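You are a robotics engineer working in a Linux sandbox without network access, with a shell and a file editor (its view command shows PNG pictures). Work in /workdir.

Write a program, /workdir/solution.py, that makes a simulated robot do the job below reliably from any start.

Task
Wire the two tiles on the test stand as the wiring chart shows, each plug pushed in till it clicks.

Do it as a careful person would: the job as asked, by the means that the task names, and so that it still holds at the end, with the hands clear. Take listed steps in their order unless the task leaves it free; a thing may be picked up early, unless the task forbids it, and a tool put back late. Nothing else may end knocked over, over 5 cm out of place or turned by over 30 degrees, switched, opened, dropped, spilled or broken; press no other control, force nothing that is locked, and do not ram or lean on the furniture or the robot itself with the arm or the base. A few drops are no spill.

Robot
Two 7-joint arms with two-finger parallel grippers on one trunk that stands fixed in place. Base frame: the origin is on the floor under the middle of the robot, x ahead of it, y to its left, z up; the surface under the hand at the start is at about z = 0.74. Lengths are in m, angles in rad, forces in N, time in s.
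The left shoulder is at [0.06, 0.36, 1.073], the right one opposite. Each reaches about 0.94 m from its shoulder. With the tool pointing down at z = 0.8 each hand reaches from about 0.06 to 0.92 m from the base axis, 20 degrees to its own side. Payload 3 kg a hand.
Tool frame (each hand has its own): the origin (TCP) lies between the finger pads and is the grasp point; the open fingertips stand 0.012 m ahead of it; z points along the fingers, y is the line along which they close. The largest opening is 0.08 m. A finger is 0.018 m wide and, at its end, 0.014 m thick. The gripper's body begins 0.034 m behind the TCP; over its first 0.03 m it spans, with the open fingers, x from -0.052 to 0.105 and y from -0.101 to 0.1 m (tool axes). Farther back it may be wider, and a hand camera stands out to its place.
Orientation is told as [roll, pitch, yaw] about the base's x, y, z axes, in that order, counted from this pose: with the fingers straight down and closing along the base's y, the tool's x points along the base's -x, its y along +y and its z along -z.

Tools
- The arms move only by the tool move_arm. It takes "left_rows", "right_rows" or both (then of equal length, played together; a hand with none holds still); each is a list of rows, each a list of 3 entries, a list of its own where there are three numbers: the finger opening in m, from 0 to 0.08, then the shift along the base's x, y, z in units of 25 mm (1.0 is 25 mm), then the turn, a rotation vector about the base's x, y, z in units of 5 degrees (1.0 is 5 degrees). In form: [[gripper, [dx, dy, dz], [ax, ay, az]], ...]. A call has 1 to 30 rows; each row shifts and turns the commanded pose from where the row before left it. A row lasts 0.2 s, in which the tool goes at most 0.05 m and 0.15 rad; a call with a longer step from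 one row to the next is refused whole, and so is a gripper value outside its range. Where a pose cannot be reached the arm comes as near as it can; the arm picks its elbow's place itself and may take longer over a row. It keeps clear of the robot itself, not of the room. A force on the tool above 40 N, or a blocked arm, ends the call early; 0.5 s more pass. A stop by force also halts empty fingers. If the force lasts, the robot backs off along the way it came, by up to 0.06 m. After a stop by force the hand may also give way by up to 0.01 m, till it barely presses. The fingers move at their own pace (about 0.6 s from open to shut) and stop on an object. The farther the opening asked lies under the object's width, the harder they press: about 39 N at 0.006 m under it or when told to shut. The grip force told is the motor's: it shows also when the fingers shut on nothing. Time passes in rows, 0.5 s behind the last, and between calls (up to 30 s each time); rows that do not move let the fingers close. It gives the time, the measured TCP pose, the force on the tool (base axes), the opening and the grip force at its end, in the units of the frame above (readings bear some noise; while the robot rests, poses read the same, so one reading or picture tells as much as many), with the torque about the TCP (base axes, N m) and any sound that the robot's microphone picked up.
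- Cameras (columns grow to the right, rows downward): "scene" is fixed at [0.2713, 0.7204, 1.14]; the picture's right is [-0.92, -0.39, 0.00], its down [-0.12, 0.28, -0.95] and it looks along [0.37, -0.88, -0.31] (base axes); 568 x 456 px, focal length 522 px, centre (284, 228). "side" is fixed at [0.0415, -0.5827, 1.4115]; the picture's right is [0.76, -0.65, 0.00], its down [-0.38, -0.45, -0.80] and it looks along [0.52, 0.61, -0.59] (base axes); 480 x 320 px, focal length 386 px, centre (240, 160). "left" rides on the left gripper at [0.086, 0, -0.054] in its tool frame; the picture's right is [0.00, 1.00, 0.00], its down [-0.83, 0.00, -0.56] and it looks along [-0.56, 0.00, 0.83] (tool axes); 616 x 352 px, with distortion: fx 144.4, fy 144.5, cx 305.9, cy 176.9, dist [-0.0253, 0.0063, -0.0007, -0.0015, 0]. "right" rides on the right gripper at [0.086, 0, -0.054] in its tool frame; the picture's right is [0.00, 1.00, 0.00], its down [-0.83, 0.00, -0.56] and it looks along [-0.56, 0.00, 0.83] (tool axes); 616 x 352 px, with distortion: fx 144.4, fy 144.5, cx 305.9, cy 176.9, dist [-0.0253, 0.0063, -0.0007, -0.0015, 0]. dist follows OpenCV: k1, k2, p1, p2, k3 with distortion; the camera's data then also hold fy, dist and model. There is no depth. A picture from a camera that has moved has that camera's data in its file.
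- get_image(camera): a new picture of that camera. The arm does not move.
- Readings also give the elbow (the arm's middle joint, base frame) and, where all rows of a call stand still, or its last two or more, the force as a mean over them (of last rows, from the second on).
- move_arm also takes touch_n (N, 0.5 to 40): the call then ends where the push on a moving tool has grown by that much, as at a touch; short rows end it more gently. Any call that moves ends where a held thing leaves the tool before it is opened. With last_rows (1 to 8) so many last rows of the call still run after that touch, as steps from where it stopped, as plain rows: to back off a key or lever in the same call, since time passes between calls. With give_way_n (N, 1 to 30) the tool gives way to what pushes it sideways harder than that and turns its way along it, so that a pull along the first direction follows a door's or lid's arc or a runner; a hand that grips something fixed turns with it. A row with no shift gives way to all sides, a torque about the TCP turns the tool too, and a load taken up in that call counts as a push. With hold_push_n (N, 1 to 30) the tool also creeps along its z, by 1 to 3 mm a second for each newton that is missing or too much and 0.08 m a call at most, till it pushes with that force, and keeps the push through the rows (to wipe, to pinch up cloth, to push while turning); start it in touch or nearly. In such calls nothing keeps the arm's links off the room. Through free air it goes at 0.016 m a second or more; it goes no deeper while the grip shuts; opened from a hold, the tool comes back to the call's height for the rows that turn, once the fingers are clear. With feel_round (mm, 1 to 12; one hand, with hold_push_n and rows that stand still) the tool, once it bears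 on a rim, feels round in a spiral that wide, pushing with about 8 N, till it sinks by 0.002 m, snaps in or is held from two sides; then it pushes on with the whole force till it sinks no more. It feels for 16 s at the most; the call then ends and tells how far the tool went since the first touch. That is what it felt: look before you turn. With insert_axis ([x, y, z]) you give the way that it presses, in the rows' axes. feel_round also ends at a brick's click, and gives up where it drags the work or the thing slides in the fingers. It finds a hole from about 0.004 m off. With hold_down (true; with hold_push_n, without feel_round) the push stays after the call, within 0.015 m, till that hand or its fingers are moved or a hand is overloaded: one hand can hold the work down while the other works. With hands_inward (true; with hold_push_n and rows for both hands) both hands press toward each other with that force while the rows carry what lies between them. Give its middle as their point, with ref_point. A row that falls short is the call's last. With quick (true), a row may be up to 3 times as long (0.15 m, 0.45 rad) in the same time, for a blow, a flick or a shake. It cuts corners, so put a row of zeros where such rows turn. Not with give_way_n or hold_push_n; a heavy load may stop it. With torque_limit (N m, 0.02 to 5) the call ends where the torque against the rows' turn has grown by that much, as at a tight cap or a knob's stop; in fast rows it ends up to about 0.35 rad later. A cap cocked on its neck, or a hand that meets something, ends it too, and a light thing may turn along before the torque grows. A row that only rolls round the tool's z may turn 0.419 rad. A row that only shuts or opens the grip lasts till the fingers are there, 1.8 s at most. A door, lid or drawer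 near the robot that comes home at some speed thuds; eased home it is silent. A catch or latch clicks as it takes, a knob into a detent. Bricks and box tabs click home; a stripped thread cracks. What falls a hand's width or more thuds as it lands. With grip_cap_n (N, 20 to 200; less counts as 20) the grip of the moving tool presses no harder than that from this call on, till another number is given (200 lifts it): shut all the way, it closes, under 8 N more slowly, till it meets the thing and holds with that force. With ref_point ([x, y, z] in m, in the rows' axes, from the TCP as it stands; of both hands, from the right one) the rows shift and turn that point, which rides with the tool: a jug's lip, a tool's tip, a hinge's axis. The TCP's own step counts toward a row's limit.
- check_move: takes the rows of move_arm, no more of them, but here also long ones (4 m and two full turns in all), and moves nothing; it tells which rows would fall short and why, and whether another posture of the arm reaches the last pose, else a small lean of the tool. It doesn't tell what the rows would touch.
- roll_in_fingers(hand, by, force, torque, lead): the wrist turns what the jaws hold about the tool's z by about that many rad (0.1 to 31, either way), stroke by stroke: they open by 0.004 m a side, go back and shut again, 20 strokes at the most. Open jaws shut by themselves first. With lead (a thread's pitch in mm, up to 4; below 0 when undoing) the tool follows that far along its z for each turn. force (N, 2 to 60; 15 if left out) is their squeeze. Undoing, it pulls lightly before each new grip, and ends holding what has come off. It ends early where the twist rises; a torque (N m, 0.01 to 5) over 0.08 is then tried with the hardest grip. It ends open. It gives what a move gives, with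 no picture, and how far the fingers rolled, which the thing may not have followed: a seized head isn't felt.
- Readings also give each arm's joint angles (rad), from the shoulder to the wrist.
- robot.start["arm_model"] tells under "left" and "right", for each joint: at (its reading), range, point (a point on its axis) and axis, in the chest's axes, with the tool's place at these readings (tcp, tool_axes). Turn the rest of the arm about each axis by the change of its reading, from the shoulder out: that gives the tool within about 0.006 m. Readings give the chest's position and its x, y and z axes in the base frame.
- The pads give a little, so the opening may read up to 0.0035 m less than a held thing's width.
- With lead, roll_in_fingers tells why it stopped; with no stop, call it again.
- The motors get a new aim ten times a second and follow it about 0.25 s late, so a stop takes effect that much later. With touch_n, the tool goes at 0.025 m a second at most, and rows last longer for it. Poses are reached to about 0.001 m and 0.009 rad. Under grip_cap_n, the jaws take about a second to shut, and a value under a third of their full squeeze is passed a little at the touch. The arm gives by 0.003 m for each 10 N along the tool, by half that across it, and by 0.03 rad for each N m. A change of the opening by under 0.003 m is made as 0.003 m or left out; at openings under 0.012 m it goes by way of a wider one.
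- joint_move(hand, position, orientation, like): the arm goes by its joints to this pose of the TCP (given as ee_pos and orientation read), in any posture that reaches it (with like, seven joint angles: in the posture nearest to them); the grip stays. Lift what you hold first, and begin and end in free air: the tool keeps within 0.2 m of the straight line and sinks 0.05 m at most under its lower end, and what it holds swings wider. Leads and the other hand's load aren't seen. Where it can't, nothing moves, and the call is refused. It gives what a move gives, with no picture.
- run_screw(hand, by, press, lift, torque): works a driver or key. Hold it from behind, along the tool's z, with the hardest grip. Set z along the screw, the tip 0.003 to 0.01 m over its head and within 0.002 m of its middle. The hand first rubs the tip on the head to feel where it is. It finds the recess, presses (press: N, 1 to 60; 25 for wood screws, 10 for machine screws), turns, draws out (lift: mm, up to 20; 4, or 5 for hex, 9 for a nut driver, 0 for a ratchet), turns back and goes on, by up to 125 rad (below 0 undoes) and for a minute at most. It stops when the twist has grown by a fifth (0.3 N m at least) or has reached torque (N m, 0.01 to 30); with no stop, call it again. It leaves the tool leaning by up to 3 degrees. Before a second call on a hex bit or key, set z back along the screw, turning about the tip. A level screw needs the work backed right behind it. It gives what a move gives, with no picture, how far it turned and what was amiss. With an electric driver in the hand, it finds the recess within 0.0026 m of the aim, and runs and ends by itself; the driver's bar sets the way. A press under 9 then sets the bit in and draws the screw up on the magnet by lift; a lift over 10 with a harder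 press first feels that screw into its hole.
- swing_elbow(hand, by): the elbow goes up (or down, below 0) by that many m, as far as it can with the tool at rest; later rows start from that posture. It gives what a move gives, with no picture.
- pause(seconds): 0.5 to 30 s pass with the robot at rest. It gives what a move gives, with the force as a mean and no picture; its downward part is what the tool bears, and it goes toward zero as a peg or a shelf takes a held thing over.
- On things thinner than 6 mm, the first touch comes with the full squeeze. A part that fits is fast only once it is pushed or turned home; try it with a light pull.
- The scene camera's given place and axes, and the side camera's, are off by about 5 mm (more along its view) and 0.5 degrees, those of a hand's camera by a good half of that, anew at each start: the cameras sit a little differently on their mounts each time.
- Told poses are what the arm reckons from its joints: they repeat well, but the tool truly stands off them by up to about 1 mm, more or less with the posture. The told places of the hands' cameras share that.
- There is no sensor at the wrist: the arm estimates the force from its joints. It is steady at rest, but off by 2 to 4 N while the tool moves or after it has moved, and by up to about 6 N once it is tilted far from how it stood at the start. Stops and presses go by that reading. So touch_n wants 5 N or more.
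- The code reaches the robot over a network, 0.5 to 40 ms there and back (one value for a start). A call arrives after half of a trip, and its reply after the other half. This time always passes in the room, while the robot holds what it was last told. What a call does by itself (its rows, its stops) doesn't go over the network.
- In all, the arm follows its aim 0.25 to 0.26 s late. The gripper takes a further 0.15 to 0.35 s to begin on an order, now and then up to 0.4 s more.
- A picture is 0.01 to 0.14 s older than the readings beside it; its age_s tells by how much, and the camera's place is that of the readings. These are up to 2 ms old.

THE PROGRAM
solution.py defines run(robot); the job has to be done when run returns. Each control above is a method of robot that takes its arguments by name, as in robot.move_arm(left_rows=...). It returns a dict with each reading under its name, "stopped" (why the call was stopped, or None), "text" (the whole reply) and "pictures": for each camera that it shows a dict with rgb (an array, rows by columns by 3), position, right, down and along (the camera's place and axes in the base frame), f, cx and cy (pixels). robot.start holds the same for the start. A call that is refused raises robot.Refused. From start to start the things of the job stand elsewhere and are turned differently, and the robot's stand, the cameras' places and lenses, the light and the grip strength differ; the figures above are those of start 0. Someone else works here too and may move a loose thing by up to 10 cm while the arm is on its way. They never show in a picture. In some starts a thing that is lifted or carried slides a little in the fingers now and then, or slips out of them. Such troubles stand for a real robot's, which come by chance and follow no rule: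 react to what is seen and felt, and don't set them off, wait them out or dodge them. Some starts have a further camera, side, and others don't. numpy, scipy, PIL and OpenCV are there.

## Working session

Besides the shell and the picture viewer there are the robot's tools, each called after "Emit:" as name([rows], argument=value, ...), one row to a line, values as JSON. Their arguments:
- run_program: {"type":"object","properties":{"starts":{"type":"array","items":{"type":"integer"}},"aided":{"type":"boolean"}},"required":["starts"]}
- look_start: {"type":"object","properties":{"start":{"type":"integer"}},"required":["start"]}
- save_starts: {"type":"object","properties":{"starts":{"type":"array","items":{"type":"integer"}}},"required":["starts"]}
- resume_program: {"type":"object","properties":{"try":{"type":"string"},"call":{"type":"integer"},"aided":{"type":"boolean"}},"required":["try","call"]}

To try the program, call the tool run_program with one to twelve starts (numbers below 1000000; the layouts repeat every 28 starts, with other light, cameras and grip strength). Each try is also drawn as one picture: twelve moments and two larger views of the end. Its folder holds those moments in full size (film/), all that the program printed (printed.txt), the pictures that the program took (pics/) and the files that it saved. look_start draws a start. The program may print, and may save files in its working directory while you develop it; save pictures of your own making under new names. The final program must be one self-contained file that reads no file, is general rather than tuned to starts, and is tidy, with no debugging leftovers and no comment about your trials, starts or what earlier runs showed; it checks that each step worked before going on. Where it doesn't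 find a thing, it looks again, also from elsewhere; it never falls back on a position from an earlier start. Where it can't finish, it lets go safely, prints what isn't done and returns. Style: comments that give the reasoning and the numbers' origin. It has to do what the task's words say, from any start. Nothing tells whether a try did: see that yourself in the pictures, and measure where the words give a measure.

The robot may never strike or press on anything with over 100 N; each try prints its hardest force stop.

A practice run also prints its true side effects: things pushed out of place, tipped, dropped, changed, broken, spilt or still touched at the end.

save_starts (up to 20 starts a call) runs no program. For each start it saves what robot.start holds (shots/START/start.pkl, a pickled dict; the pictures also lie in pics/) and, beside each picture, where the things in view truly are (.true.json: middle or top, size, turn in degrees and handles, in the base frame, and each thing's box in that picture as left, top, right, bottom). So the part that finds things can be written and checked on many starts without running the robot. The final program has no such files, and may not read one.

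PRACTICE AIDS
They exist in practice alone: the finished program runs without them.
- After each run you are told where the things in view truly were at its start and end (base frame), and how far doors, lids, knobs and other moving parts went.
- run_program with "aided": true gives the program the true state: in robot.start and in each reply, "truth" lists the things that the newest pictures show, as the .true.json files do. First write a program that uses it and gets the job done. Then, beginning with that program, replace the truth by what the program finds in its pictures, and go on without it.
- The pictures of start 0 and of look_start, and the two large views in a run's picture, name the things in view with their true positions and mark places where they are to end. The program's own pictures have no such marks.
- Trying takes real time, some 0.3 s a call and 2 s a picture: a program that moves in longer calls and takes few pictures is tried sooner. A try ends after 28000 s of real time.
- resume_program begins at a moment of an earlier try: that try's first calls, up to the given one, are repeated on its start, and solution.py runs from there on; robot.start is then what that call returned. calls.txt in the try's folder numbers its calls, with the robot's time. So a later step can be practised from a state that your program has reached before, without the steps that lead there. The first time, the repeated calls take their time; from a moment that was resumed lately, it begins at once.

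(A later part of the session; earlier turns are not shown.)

View /workdir/v/m1.png

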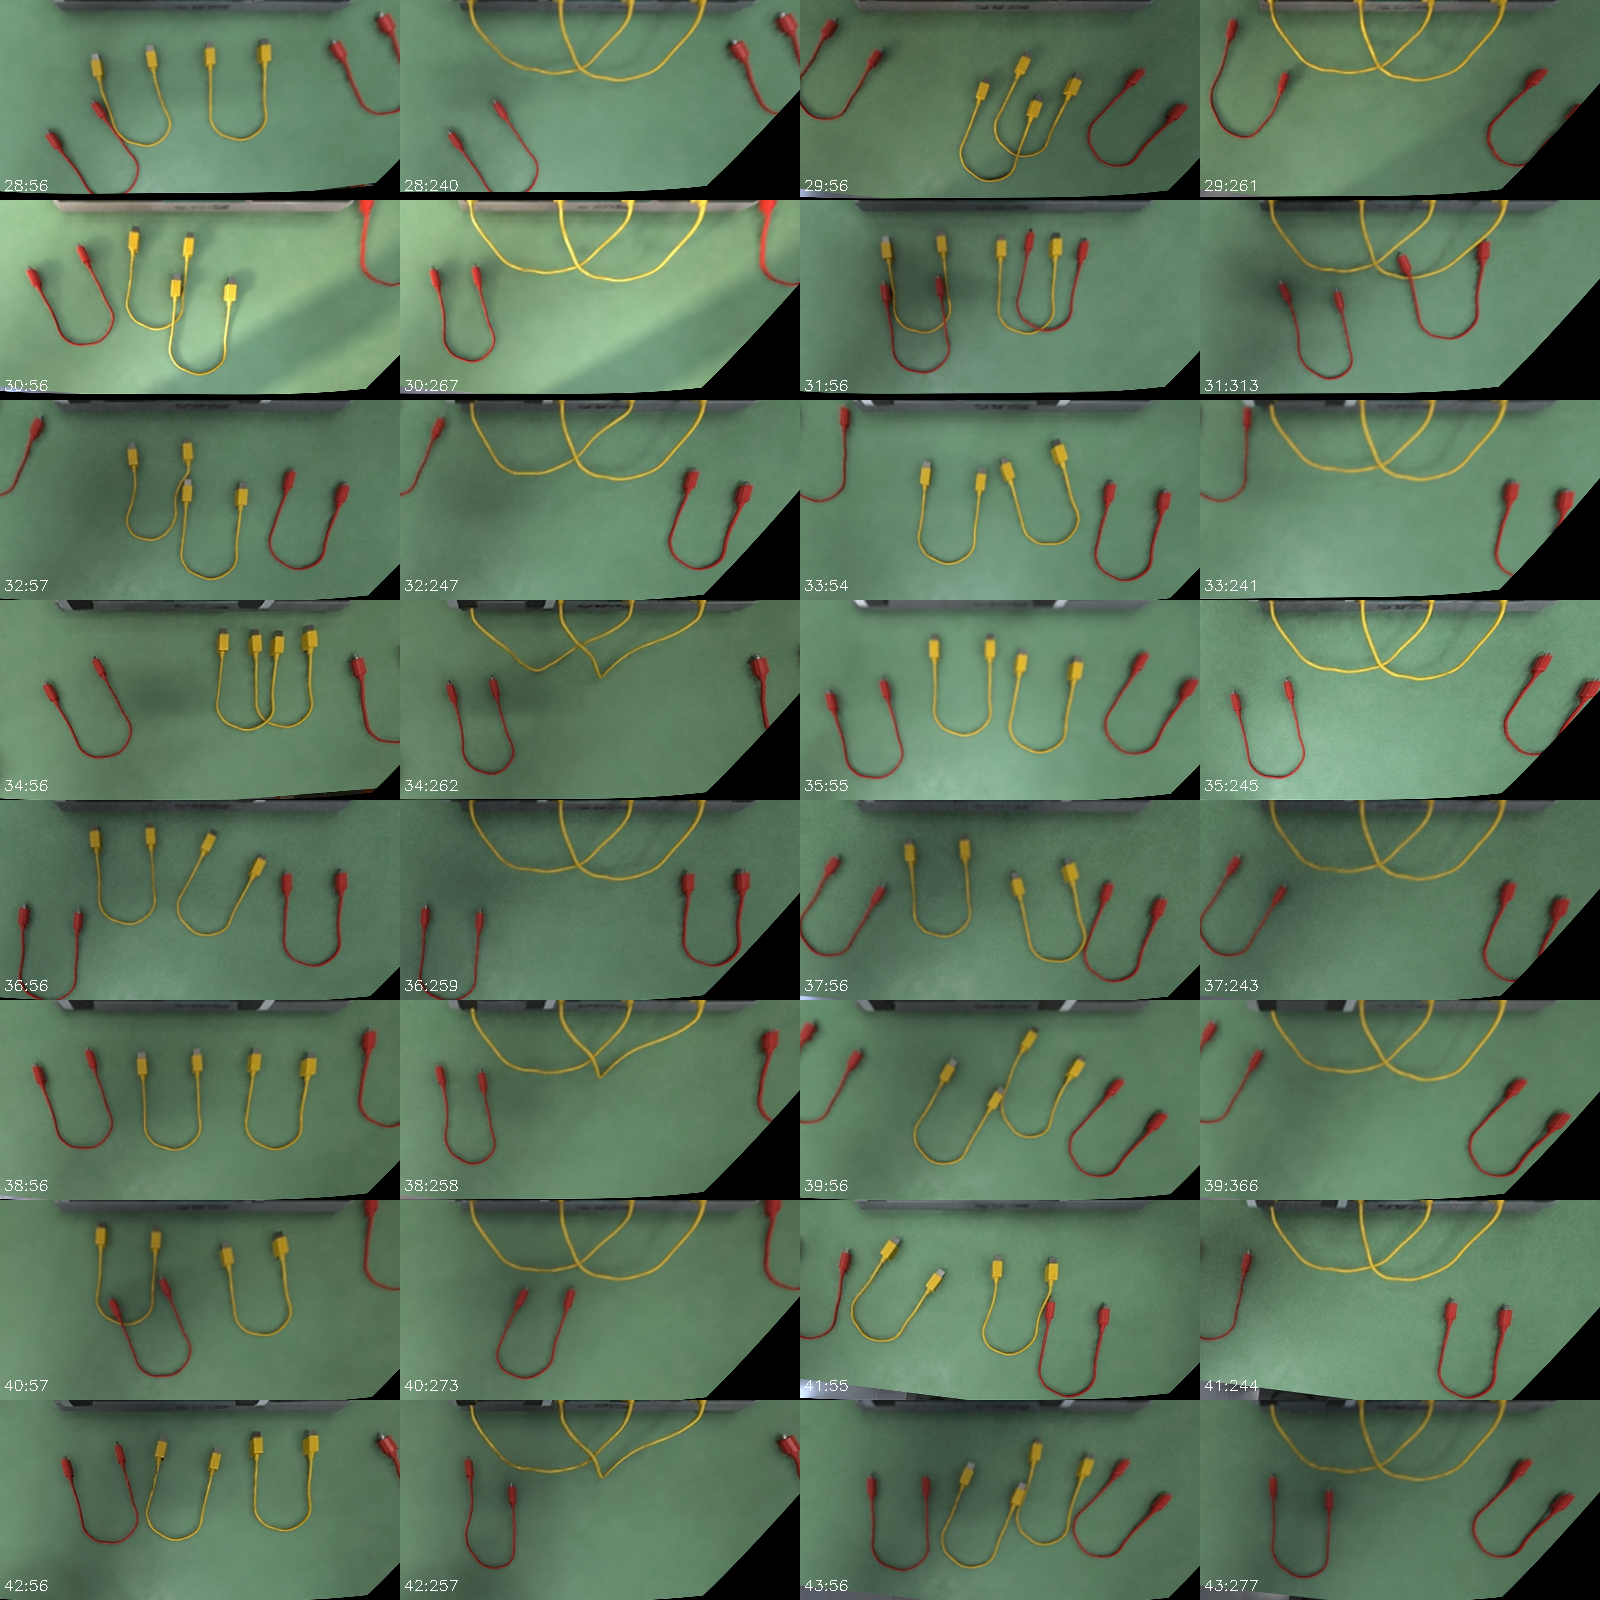

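View /workdir/v/m.png

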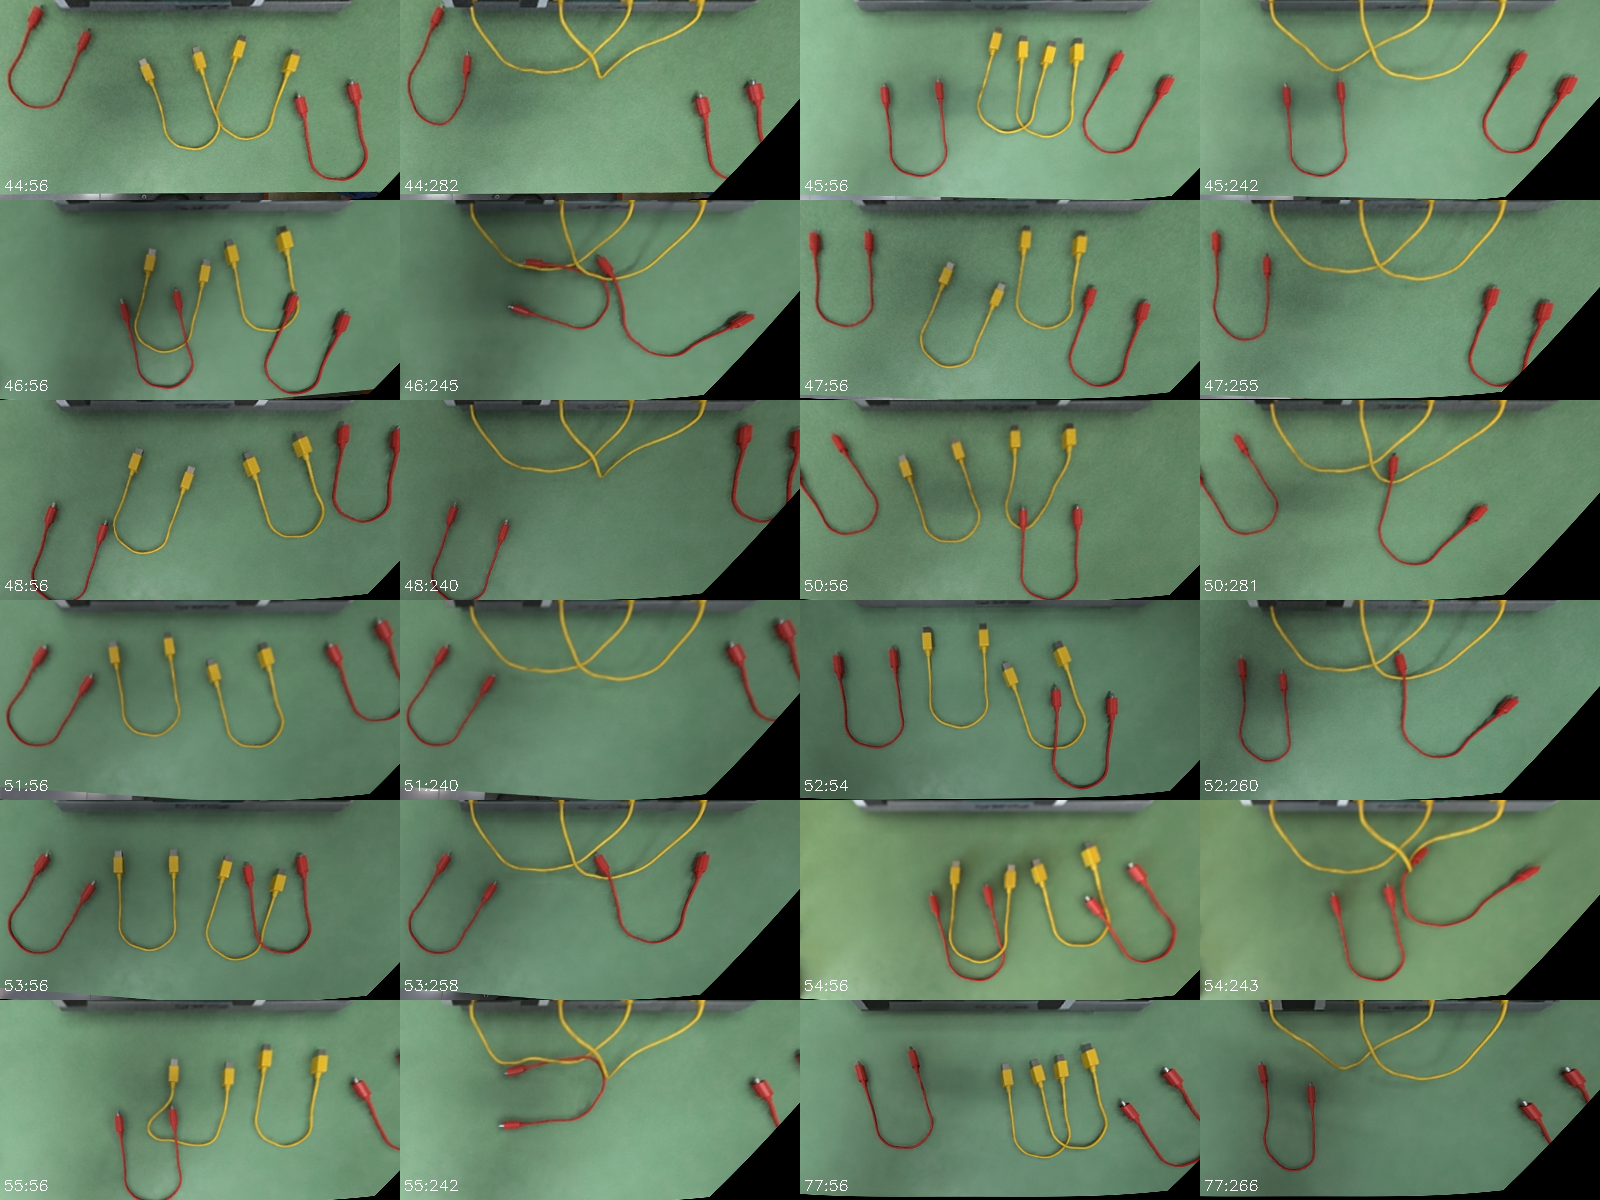

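```bash
cd /workdir && cmp solution.py old/final023.py && echo same && wc -l solution.py final.py && diff solution.py final.py; ls runs | tail -20
```

```text
same
  1448 solution.py
  1458 final.py
  2906 total
527a528,534
> def cord_offset(view, colour, point, heading):
>     """The sideways shift from a point to the nearest cord that runs past it at this heading, within 20 mm."""
>     points = lattice(point, along(heading + np.pi / 2), along(heading), (-0.02, 0.0205), (-0.004, 0.0045), 0.001)
>     offsets = points.mean(0) - point
>     return offsets[np.argmax(view.sample(colour, points).mean(0) - 15 * np.linalg.norm(offsets, axis=1))]
> 
> 
1254c1261
<         """Set the fingertips on the bench for a stroke. Gives the hand and the stroke's further poses, or None."""
---
>         """Bring a hand over the start of a stroke along the bench. Gives the hand and the stroke's poses, or None."""
1267,1268c1274
<                 hand.move(poses[1], touch_n=6)
<                 return hand, poses[2:]
---
>                 return hand, poses[1:]
1275a1282
>                 hand.move(poses[0], touch_n=TUG)
1290c1297,1300
<                 hand, poses = stroke
---
>                 hand, (down, up, *onward) = stroke
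>                 # A cord that arches is not where a slanting view puts it. From here the camera looks along it.
>                 offset = cord_offset(hand.look(), site.plug.colour, source, heading)
>                 hand.move(shifted(hand.pose, offset), shifted(down, offset), touch_n=TUG)
1294c1304
<                 hand.move(*poses, touch_n=TUG)
---
>                 hand.move(shifted(up, offset), *onward, touch_n=TUG)
022_start42
022_start43
023_start44
023_start45
023_start46
023_start47
023_start48
023_start50
023_start51
023_start52
023_start53
023_start54
023_start55
023_start77
024_start39
024_start55
025_start33
025_start37
025_start46
025_start55
```

```bash
cd /workdir && sed -n 1,420p final.py
```

```text
"""Wire the two tiles on the test stand as the wiring chart shows.

Each of the eight plugs goes through the same steps:
  1. A hand camera looks down on the bench. The loose plugs are found, and paired by following their cords.
  2. A plug that the fingers cannot get at, or that the next cord would bury, is first moved to a free place.
  3. One hand takes the plug by its body, brings it before the socket and looks at how it sits in the fingers.
  4. The other hand holds the light stand down while the first pushes the plug in, until the click is heard.
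A step that does not work raises Setback. The hands then let go, and the job goes on from a new look at the bench.

Units are m, rad and N. A pose is (place, axes) in the base frame, with the axes as the columns of a matrix.
Places near the stand are given as u (to the right along its face), d (out from the face), h (above the sockets).
"""
from collections import namedtuple
from contextlib import contextmanager, suppress
from itertools import combinations, product

import cv2
import numpy as np
from numpy import radians as rad
from scipy.ndimage import map_coordinates
from scipy.optimize import least_squares
from scipy.spatial.transform import Rotation

# ----------------------------------------------------------------------------------------------------------------------
# The things of the job. Their sizes are measured in the hand cameras' pictures; their places are found each time.
# ----------------------------------------------------------------------------------------------------------------------

TABLE = 0.74                     # the bench top, from the robot's description
SOCKET_HEIGHT = 0.062            # the row of sockets above the bench
STAND_BOX = ((-0.25, -0.085, -SOCKET_HEIGHT), (0.25, 0.0, 0.06))        # two opposite corners, as u, d, h
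SOCKETS = {"tile A IN": -0.222, "tile A 5V": -0.160, "tile A OUT": -0.098,          # u of each socket
           "driver 5V A": -0.044, "driver DATA": 0.0, "driver 5V B": 0.044,
           "tile B IN": 0.098, "tile B 5V": 0.160, "tile B OUT": 0.222}

# What the chart shows: yellow leads carry data, red ones 5 V, and tile B OUT stays free. Yellow comes first, because
# the red leads join nearer sockets, so that their slack stands out before the yellow sockets between them.
CHART = [("yellow", ("tile A IN", "driver DATA")), ("yellow", ("tile A OUT", "tile B IN")),
         ("red", ("tile A 5V", "driver 5V A")), ("red", ("driver 5V B", "tile B 5V"))]
COLOURS = ("yellow", "red")
OTHER_COLOUR = {"yellow": "red", "red": "yellow"}
SOCKET_COLOUR = {name: "red" if "5V" in name else "yellow" for name in SOCKETS}

CORD = 0.305                                 # a cord's length between the strain reliefs
TAIL = 0.024                                 # from the middle of a plug's body back to where the cord comes out
TIP = {"yellow": 0.026, "red": 0.024}        # from the middle of the body forward to the tip of the metal nose
WIDTH = {"yellow": 0.0151, "red": 0.0125}    # the opening that the gripper reads when it holds the body
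LYING = 0.007                                # the axis of a lying plug above the bench: half of the body's height

# ----------------------------------------------------------------------------------------------------------------------
# Geometry
# ----------------------------------------------------------------------------------------------------------------------

UP = np.array([0.0, 0.0, 1.0])
DOWN = np.diag([-1.0, 1.0, -1.0])            # the tool's axes at orientation [0, 0, 0]


def along(heading):
    return np.array([np.cos(heading), np.sin(heading), 0.0])


def wrap(angle):
    return (angle + np.pi) % (2 * np.pi) - np.pi


def lack(value, wanted):
    """By how much a value falls short of the wanted one, or 0."""
    return np.maximum(0, wanted - value)


def turn(vector):
    return cv2.Rodrigues(np.asarray(vector, float))[0]


def turn_between(a, b):
    return Rotation.from_matrix(b @ a.T).as_rotvec()


def leaning(heading, tilt):
    """The tool's axes with the fingers tilted from straight down toward the heading, and the camera behind them."""
    return turn(UP * heading) @ turn([0, -tilt, 0]) @ DOWN


def at_height(pose, z):
    return np.r_[pose[0][:2], z], pose[1]


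def shifted(pose, shift):
    return pose[0] + shift, pose[1]


def between(a, b, step, angle):
    """The poses on the straight way from a (left out) to b, no farther apart than the step and the angle."""
    shift, spin = b[0] - a[0], turn_between(a[1], b[1])
    n = int(max(1, np.ceil(np.linalg.norm(shift) / step), np.ceil(np.linalg.norm(spin) / angle)))
    return [(a[0] + shift * k / n, turn(spin * k / n) @ a[1]) for k in range(1, n + 1)]


def box_points(*spans):
    """Points that fill a box, at most 12 mm apart: less than a plug's width, so that no plug slips between them."""
    axes = [np.linspace(a, b, int(np.ceil((b - a) / 0.012)) + 1) for a, b in spans]
    return np.stack(np.meshgrid(*axes), -1).reshape(-1, 3)


def lattice(origin, a, b, span_a, span_b, step):
    """A raster of points on a plane, with its columns along a and its rows along b."""
    columns, rows = np.meshgrid(np.arange(*span_a, step), np.arange(*span_b, step))
    return origin + columns[..., None] * a + rows[..., None] * b


class Stand:
    """The stand's frame. The origin is the mouth of the DATA socket, and the heading is the way the plugs go in."""

    def __init__(self, origin, heading):
        self.origin, self.heading = np.array(origin, float), heading
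        self.inward, self.right = along(heading), along(heading - np.pi / 2)
        self.axes = np.array([self.right, -self.inward, UP])

    def point(self, u, d=0.0, h=0.0):
        return self.origin + np.array([u, d, h]) @ self.axes

    def lying(self, u, d=0.0):
        """The middle of a plug that lies on the bench there."""
        return self.point(u, d, LYING - SOCKET_HEIGHT)

    def local(self, points):
        return (points - self.origin) @ self.axes.T


class Plug:
    """A plug: the middle of its body, where its nose points (pitch > 0 is nose up), and its socket if it is in one."""

    def __init__(self, colour, centre, heading, pitch=0.0, socket=None):
        self.colour, self.centre, self.heading, self.pitch = colour, np.array(centre, float), wrap(heading), pitch
        self.axes = turn(UP * heading) @ turn([0, -pitch, 0])
        self.socket, self.likeness = socket, 0.0

    def coincides(self, other):
        """Two plugs cannot be nearer than a body's width, so these are two findings of one."""
        return np.linalg.norm(self.centre - other.centre) < 0.013


# ----------------------------------------------------------------------------------------------------------------------
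# Pictures. Only the hand cameras are used: they come near enough for the 2 mm that a socket forgives.
# ----------------------------------------------------------------------------------------------------------------------

def ramp(x, zero, one):
    return np.clip((x - zero) / (one - zero), 0, 1)


def distance_to(mask):
    return cv2.distanceTransform((~mask).astype(np.uint8), cv2.DIST_L2, 5)


def colour_cast(rgb):
    """A camera's tint: that of the picture's bright, nearly grey pixels (walls, chart, gripper), narrowed in steps."""
    logs = np.log(rgb.reshape(-1, 3).astype(np.float32) + 4)
    tints, bright, cast = logs - logs.mean(1, keepdims=True), logs.mean(1), np.zeros(3, np.float32)
    tints = tints[(bright > np.median(bright)) & (logs.max(1) < np.log(254))]
    for width in (0.2, 0.12, 0.08):
        grey = tints[np.abs(tints - cast).max(1) < width]
        if len(grey):
            cast = np.median(grey, 0)
    return np.exp(cast)


class Camera:
    """A hand camera in its tool's frame. Its error (a shift and a turn) is what the mount is off the told place."""

    def __init__(self, picture, tool):
        axes = Rotation.from_matrix([picture["right"], picture["down"], picture["along"]]).as_matrix()
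        self.place, self.axes = (np.array(picture["position"]) - tool[0]) @ tool[1], axes @ tool[1]
        self.error = np.zeros(6)
        self.focal = np.array([picture["f"], picture.get("fy", picture["f"])])
        self.middle = np.array([picture["cx"], picture["cy"]])
        self.dist = np.array(picture.get("dist", np.zeros(5)), float)
        self.cast = colour_cast(picture["rgb"])


class View:
    """A picture with the tool's pose, and maps of how red and how yellow each pixel is, from 0 to 1."""

    def __init__(self, rgb, camera, tool):
        self.camera, self.tool = camera, tool
        self.rgb = rgb / camera.cast
        # Ratios of the channels do not change with the light; the 4 keeps the grain of dark pixels out of them.
        # The ramps run from just above the green mat and the grey things to just below the leads' own colours.
        r, g, b = np.log(self.rgb + 4).transpose(2, 0, 1)
        self.maps = {"red": ramp(r - g - 0.6 * np.maximum(g - b - 0.2, 0), 0.05, 0.35),
                     "yellow": ramp(np.minimum(r, g) - b, 0.3, 0.75) * ramp(r - g, 0.65, 0.45),
                     "warmth": self.rgb[..., 0] - self.rgb[..., 2]}

    def silhouette(self, colour, pale):
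        """The map of a colour with edges that stay in place however blurred the picture is."""
        hue, warmth = self.maps[colour], self.maps["warmth"]
        if pale:        # a plug in the fingers is shaded and glossy, and there is only the dark stand behind it
            r, g, b = np.log(self.rgb + 12).transpose(2, 0, 1)
            hue = {"red": ramp(r - g - 0.6 * np.maximum(g - b - 0.15, 0), 0.04, 0.16),
                   "yellow": ramp(np.minimum(r, g) - b, 0.17, 0.32) * ramp(r - g, 0.55, 0.35)}[colour]
        # Warmth mixes linearly in a blur, so the true edge lies where it has fallen to about half of that nearby.
        full = np.maximum(cv2.dilate(cv2.GaussianBlur(warmth, (0, 0), 0.7), np.ones((5, 5))), 10)
        return np.maximum(np.minimum(hue, ramp(warmth / full, 0.225, 0.725)), cv2.erode(hue, np.ones((5, 5))))

    @property
    def eye(self):
        return self.tool[0] + self.tool[1] @ (self.camera.place + self.camera.error[:3])

    @property
    def axes(self):
        """The picture's right, down and along, as rows."""
        return turn(self.camera.error[3:]) @ self.camera.axes @ self.tool[1].T

    def project(self, points):
        """Pixels by OpenCV's lens model. It folds back far outside the picture, so such points are marked as out."""
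        seen = (points - self.eye) @ self.axes.T
        flat = seen[..., :2] / np.maximum(seen[..., 2:], 1e-4)
        x, y = np.moveaxis(np.clip(flat, -3, 3), -1, 0)
        k1, k2, p1, p2, k3 = self.camera.dist
        r = x * x + y * y
        scale = 1 + r * (k1 + r * (k2 + r * k3))
        bent = np.stack([x * scale + 2 * p1 * x * y + p2 * (r + 2 * x * x),
                         y * scale + p1 * (r + 2 * y * y) + 2 * p2 * x * y], -1)
        return np.where(np.abs(flat) < 3, bent * self.camera.focal + self.camera.middle, -99)

    def rays(self, pixels):
        bent = (pixels - self.camera.middle) / self.camera.focal
        flat = cv2.undistortPoints(bent[:, None], np.eye(3), self.camera.dist)[:, 0]
        rays = np.c_[flat, np.ones(len(flat))] @ self.axes
        return rays / np.linalg.norm(rays, axis=1)[:, None]

    def sample(self, name, points):
        """A map's values at points in the room. Over a lattice, that is a picture without perspective."""
        return map_coordinates(self.maps[name], np.moveaxis(self.project(points), -1, 0)[::-1], order=1)

    def shows(self, points, border=8):
        pixels = self.project(points)
        return ((pixels > border) & (pixels < np.array(self.rgb.shape[1::-1]) - border)).all(-1)


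# ----------------------------------------------------------------------------------------------------------------------
# Finding the stand by its sockets
# ----------------------------------------------------------------------------------------------------------------------

def search_stand(view):
    """Slide the row of coloured sockets over all that the arms reach. Gives (score, stand); a socket adds up to 1."""
    step = 0.002
    points = lattice(UP * (TABLE + SOCKET_HEIGHT), along(0), along(np.pi / 2), (0.35, 1.1), (-0.65, 0.65), step)
    spots = {}
    for colour in COLOURS:      # spots of a socket's size stand out, large patches of the same colour do not
        image = view.sample(colour, points)
        fine, coarse = (cv2.GaussianBlur(image, (0, 0), size / step) for size in (0.006, 0.03))
        spots[colour] = np.tanh(2.5 * (fine - coarse))
    best = (0, None)
    for heading in rad(np.arange(-30, 31)):
        cells = along(heading - np.pi / 2)[1::-1] / step
        score = sum(np.roll(spots[SOCKET_COLOUR[name]], -np.round(u * cells).astype(int), (0, 1))
                    for name, u in SOCKETS.items())
        if score.max() > best[0]:
            best = (score.max(), Stand(points.reshape(-1, 3)[score.argmax()], heading))
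    return best


def socket_pattern(colour):
    """An empty socket from the front, 0.5 mm a pixel: 24 mm across, with a 6 mm round or a 13 by 9 mm square hole."""
    x, y = np.abs(np.meshgrid(*[(np.arange(64) - 31.5) * 0.5] * 2))
    if colour == "red":
        shape = (np.hypot(x, y) < 12) & (np.hypot(x, y) > 3)
    else:
        shape = (np.maximum(x, y) < 12) & ((x > 6.5) | (y > 4.5))
    return cv2.GaussianBlur(shape.astype(np.float32), (0, 0), 1.5)


def sight_sockets(view, stand, names):
    """(view, name, pixel) for each of these sockets that shows, empty and unhidden, near its expected place."""
    sightings, step = [], 0.0005
    slack = 28                  # 14 mm each way: well under half of the distance between two sockets
    span = (-(31.5 + slack) * step, (32 + slack) * step)
    for name in names:
        middle = stand.point(SOCKETS[name])
        if not view.shows(middle, 15):
            continue
        face = view.sample("warmth", lattice(middle, stand.right, UP, span, span, step))
        match = cv2.matchTemplate(face, socket_pattern(SOCKET_COLOUR[name]), cv2.TM_CCOEFF_NORMED)
        y, x = np.unravel_index(match.argmax(), match.shape)
        # A plug or a cord in front spoils the match. The peak of a good one is refined by a parabola.
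        if match[y, x] > 0.84 and 0 < x < 2 * slack and 0 < y < 2 * slack:
            dx, dy = (0.5 * (a - c) / (a - 2 * b + c - 1e-9)
                      for a, b, c in (match[y, x - 1:x + 2], match[y - 1:y + 2, x]))
            offset = step * ((x + dx - slack) * stand.right + (y + dy - slack) * UP)
            sightings.append((view, name, view.project(middle + offset)))
    return sightings


def fit_stand(stand, sightings, doubt, camera=None):
    """Fit the stand, which may be off by the doubt, to sightings. Gives it with the median miss in pixels.

    With a camera, that camera's error is fitted too, which takes views from several places and angles.
    """
    by_view = {}
    for view, name, pixel in sightings:
        by_view.setdefault(view, []).append([SOCKETS[name], *pixel])
    tables = [(view, np.array(rows)) for view, rows in by_view.items()]

    def moved(x):
        return Stand(stand.origin + x[:3], stand.heading + x[3])

    def misses(x):
        if camera:
            camera.error = x[4:]
        guess = moved(x)
        return np.vstack([view.project(guess.origin + rows[:, :1] * guess.right) - rows[:, 1:]
                          for view, rows in tables])

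    # The height is known from the bench, and the stand's ends lie 0.25 m from its middle. The robot's description
    # puts a hand camera about 3 mm and 0.3 degrees off. A sighting is taken to be good to 0.4 pixels.
    spread = np.r_[doubt, doubt, min(doubt, 0.003), doubt / 0.25, [0.003] * 3 + [0.006] * 3 if camera else []]
    x = least_squares(lambda x: np.r_[misses(x).ravel() / 0.4, x / spread], np.zeros(len(spread)),
                      x_scale=spread, loss="soft_l1").x
    return moved(x), np.median(np.linalg.norm(misses(x), axis=1))


# ----------------------------------------------------------------------------------------------------------------------
# Finding plugs, by laying the silhouette of a model over the picture
# ----------------------------------------------------------------------------------------------------------------------

def prism(length, width, height=None):
    """Half of each kind of edge of a box or, without a height, of an eight-sided rod."""
    if height:
        return np.diag([length, width, height]) / 2
    side = width * np.tan(np.pi / 8) / 2
    return np.array([[length / 2, 0, 0]] + [[0, side * np.cos(a), side * np.sin(a)] for a in np.arange(4) * np.pi / 4])


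# The coloured parts of a plug, each with its place along the axis: body, strain relief and the first bit of cord.
SOLIDS = {colour: [(0, body), (-0.019, prism(0.010, 0.007)), (-0.029, prism(0.010, 0.004))]
          for colour, body in (("yellow", prism(0.027, 0.0157, 0.0135)), ("red", prism(0.026, 0.0134)))}


def passing_distance(rays, offset, edges):
    """How far each ray passes outside a prism at this offset from the eye; below 0 where it goes through.

    A ray and an edge span a plane. The ray misses where such a plane has the whole prism on one side.
    """
    products = np.cross(edges[:, None], np.vstack([offset, edges])).reshape(-1, 3)
    triple = np.abs(rays @ products.T).reshape(len(rays), len(edges), -1)
    sine = np.sqrt(np.maximum((edges ** 2).sum(1) - (rays @ edges.T) ** 2, 1e-12))
    return ((2 * triple[..., 0] - triple.sum(-1)) / sine).max(1)


class Patch:
    """The pixels of one view round a plug. Those where a lead of the other colour may hide it do not count."""

    def __init__(self, view, plug, close, pale):
        around = plug.centre + box_points((-0.04, 0.028), (-0.018, 0.018), (-0.016, 0.016)) @ plug.axes.T
        window = np.zeros(view.rgb.shape[:2], np.uint8)
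        cv2.fillConvexPoly(window, cv2.convexHull(view.project(around).round().astype(np.int32)), 1)
        rows, columns = np.nonzero(window)
        self.eye, self.solids = view.eye, SOLIDS[plug.colour]
        self.pixel = (plug.centre - self.eye) @ view.axes[2] / view.camera.focal[0]
        image, weight = view.silhouette(plug.colour, pale), 1 - view.maps[OTHER_COLOUR[plug.colour]]
        if close:       # from nearby only the rigid body counts: whatever is thinner than 10 mm bends, and is left out
            radius = 0.005 / self.pixel
            thin = (image > 0.5) & (distance_to(distance_to(image <= 0.5) > radius) > radius + 2)
            weight, self.solids = weight * (distance_to(thin) > 3), self.solids[:1]
        self.rays = view.rays(np.c_[columns, rows].astype(float))
        self.seen, self.weight = image[rows, columns], weight[rows, columns]

    def outside(self, plug):
        """Each pixel's distance from the model's silhouette, in pixels."""
        return np.min([passing_distance(self.rays, plug.centre + plug.axes[:, 0] * at - self.eye, edges @ plug.axes.T)
                       for at, edges in self.solids], 0) / self.pixel

    def misses(self, outside, blur):
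        """Model less picture, with large differences damped, since a neighbour may reach into the patch."""
        miss = 0.5 - 0.5 * np.tanh(outside / blur) - self.seen
        return self.weight * miss / np.sqrt(1 + (miss / 0.7) ** 2)

    def likeness(self, plug):
        """How much of the picture the model explains for its area: about 1 for a plug, under 0.5 for mere cord.

        The 0.3 is about the squared, damped miss of a coloured pixel that nothing explains.
        """
        outside = self.outside(plug)
        explained = (self.misses(np.inf, 1) ** 2).sum() - (self.misses(outside, 0.8) ** 2).sum()
        return explained / (0.3 * max(np.sqrt(self.weight[outside < 0] * 0.9 + 0.1).sum(), 1))


def fit_plug(guess, views, spread, close=False, pale=False):
    """Fit a plug to views. The spread tells how far the guess may be off: along, across, up, in heading, in pitch."""
    if not all(view.shows(guess.centre) for view in views):
        return Plug(guess.colour, guess.centre, guess.heading)
    patches = [Patch(view, guess, close, pale) for view in views]
    level, scale = turn(UP * guess.heading), np.diag(spread)[np.array(spread) > 0]

    def moved(y):
        x = y @ scale
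        return Plug(guess.colour, guess.centre + level @ x[:3], guess.heading + x[3], guess.pitch + x[4])

    def misses(y, blur):
        return np.concatenate([patch.misses(patch.outside(moved(y)), blur) for patch in patches] + [0.5 * y])

    y = np.zeros(len(scale))
    for blur in (2.5, 0.8):     # a soft edge draws the model in from afar, a sharp one then settles it
        y = least_squares(misses, y, args=(blur,), ftol=1e-3, max_nfev=15).x
    found = moved(y)
    found.likeness = min(patch.likeness(found) for patch in patches)
    return found


def likeliest(plugs):
    return max(plugs, key=lambda plug: plug.likeness)


def hidden_from(eye, stand, points, seated):
    """Which points on the bench are seen through the stand, or through a seated plug that would pass for loose."""
    (u, d, h), (eye_u, eye_d, eye_h) = np.moveaxis(stand.local(points), -1, 0), stand.local(eye)
    u_at_face = u + (eye_u - u) * np.clip(d / (d - eye_d), 0, 1)
    hidden = (d < 0.002) & (np.minimum(np.abs(u), np.abs(u_at_face)) < STAND_BOX[1][0])
    high_u, high_d = (x + (e - x) * h / (h - eye_h) for x, e in ((u, eye_u), (d, eye_d)))   # at the sockets' height
    for socket in seated:
        hidden |= (np.abs(high_u - SOCKETS[socket]) < 0.02) & (high_d > -0.015) & (high_d < 0.042)
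```

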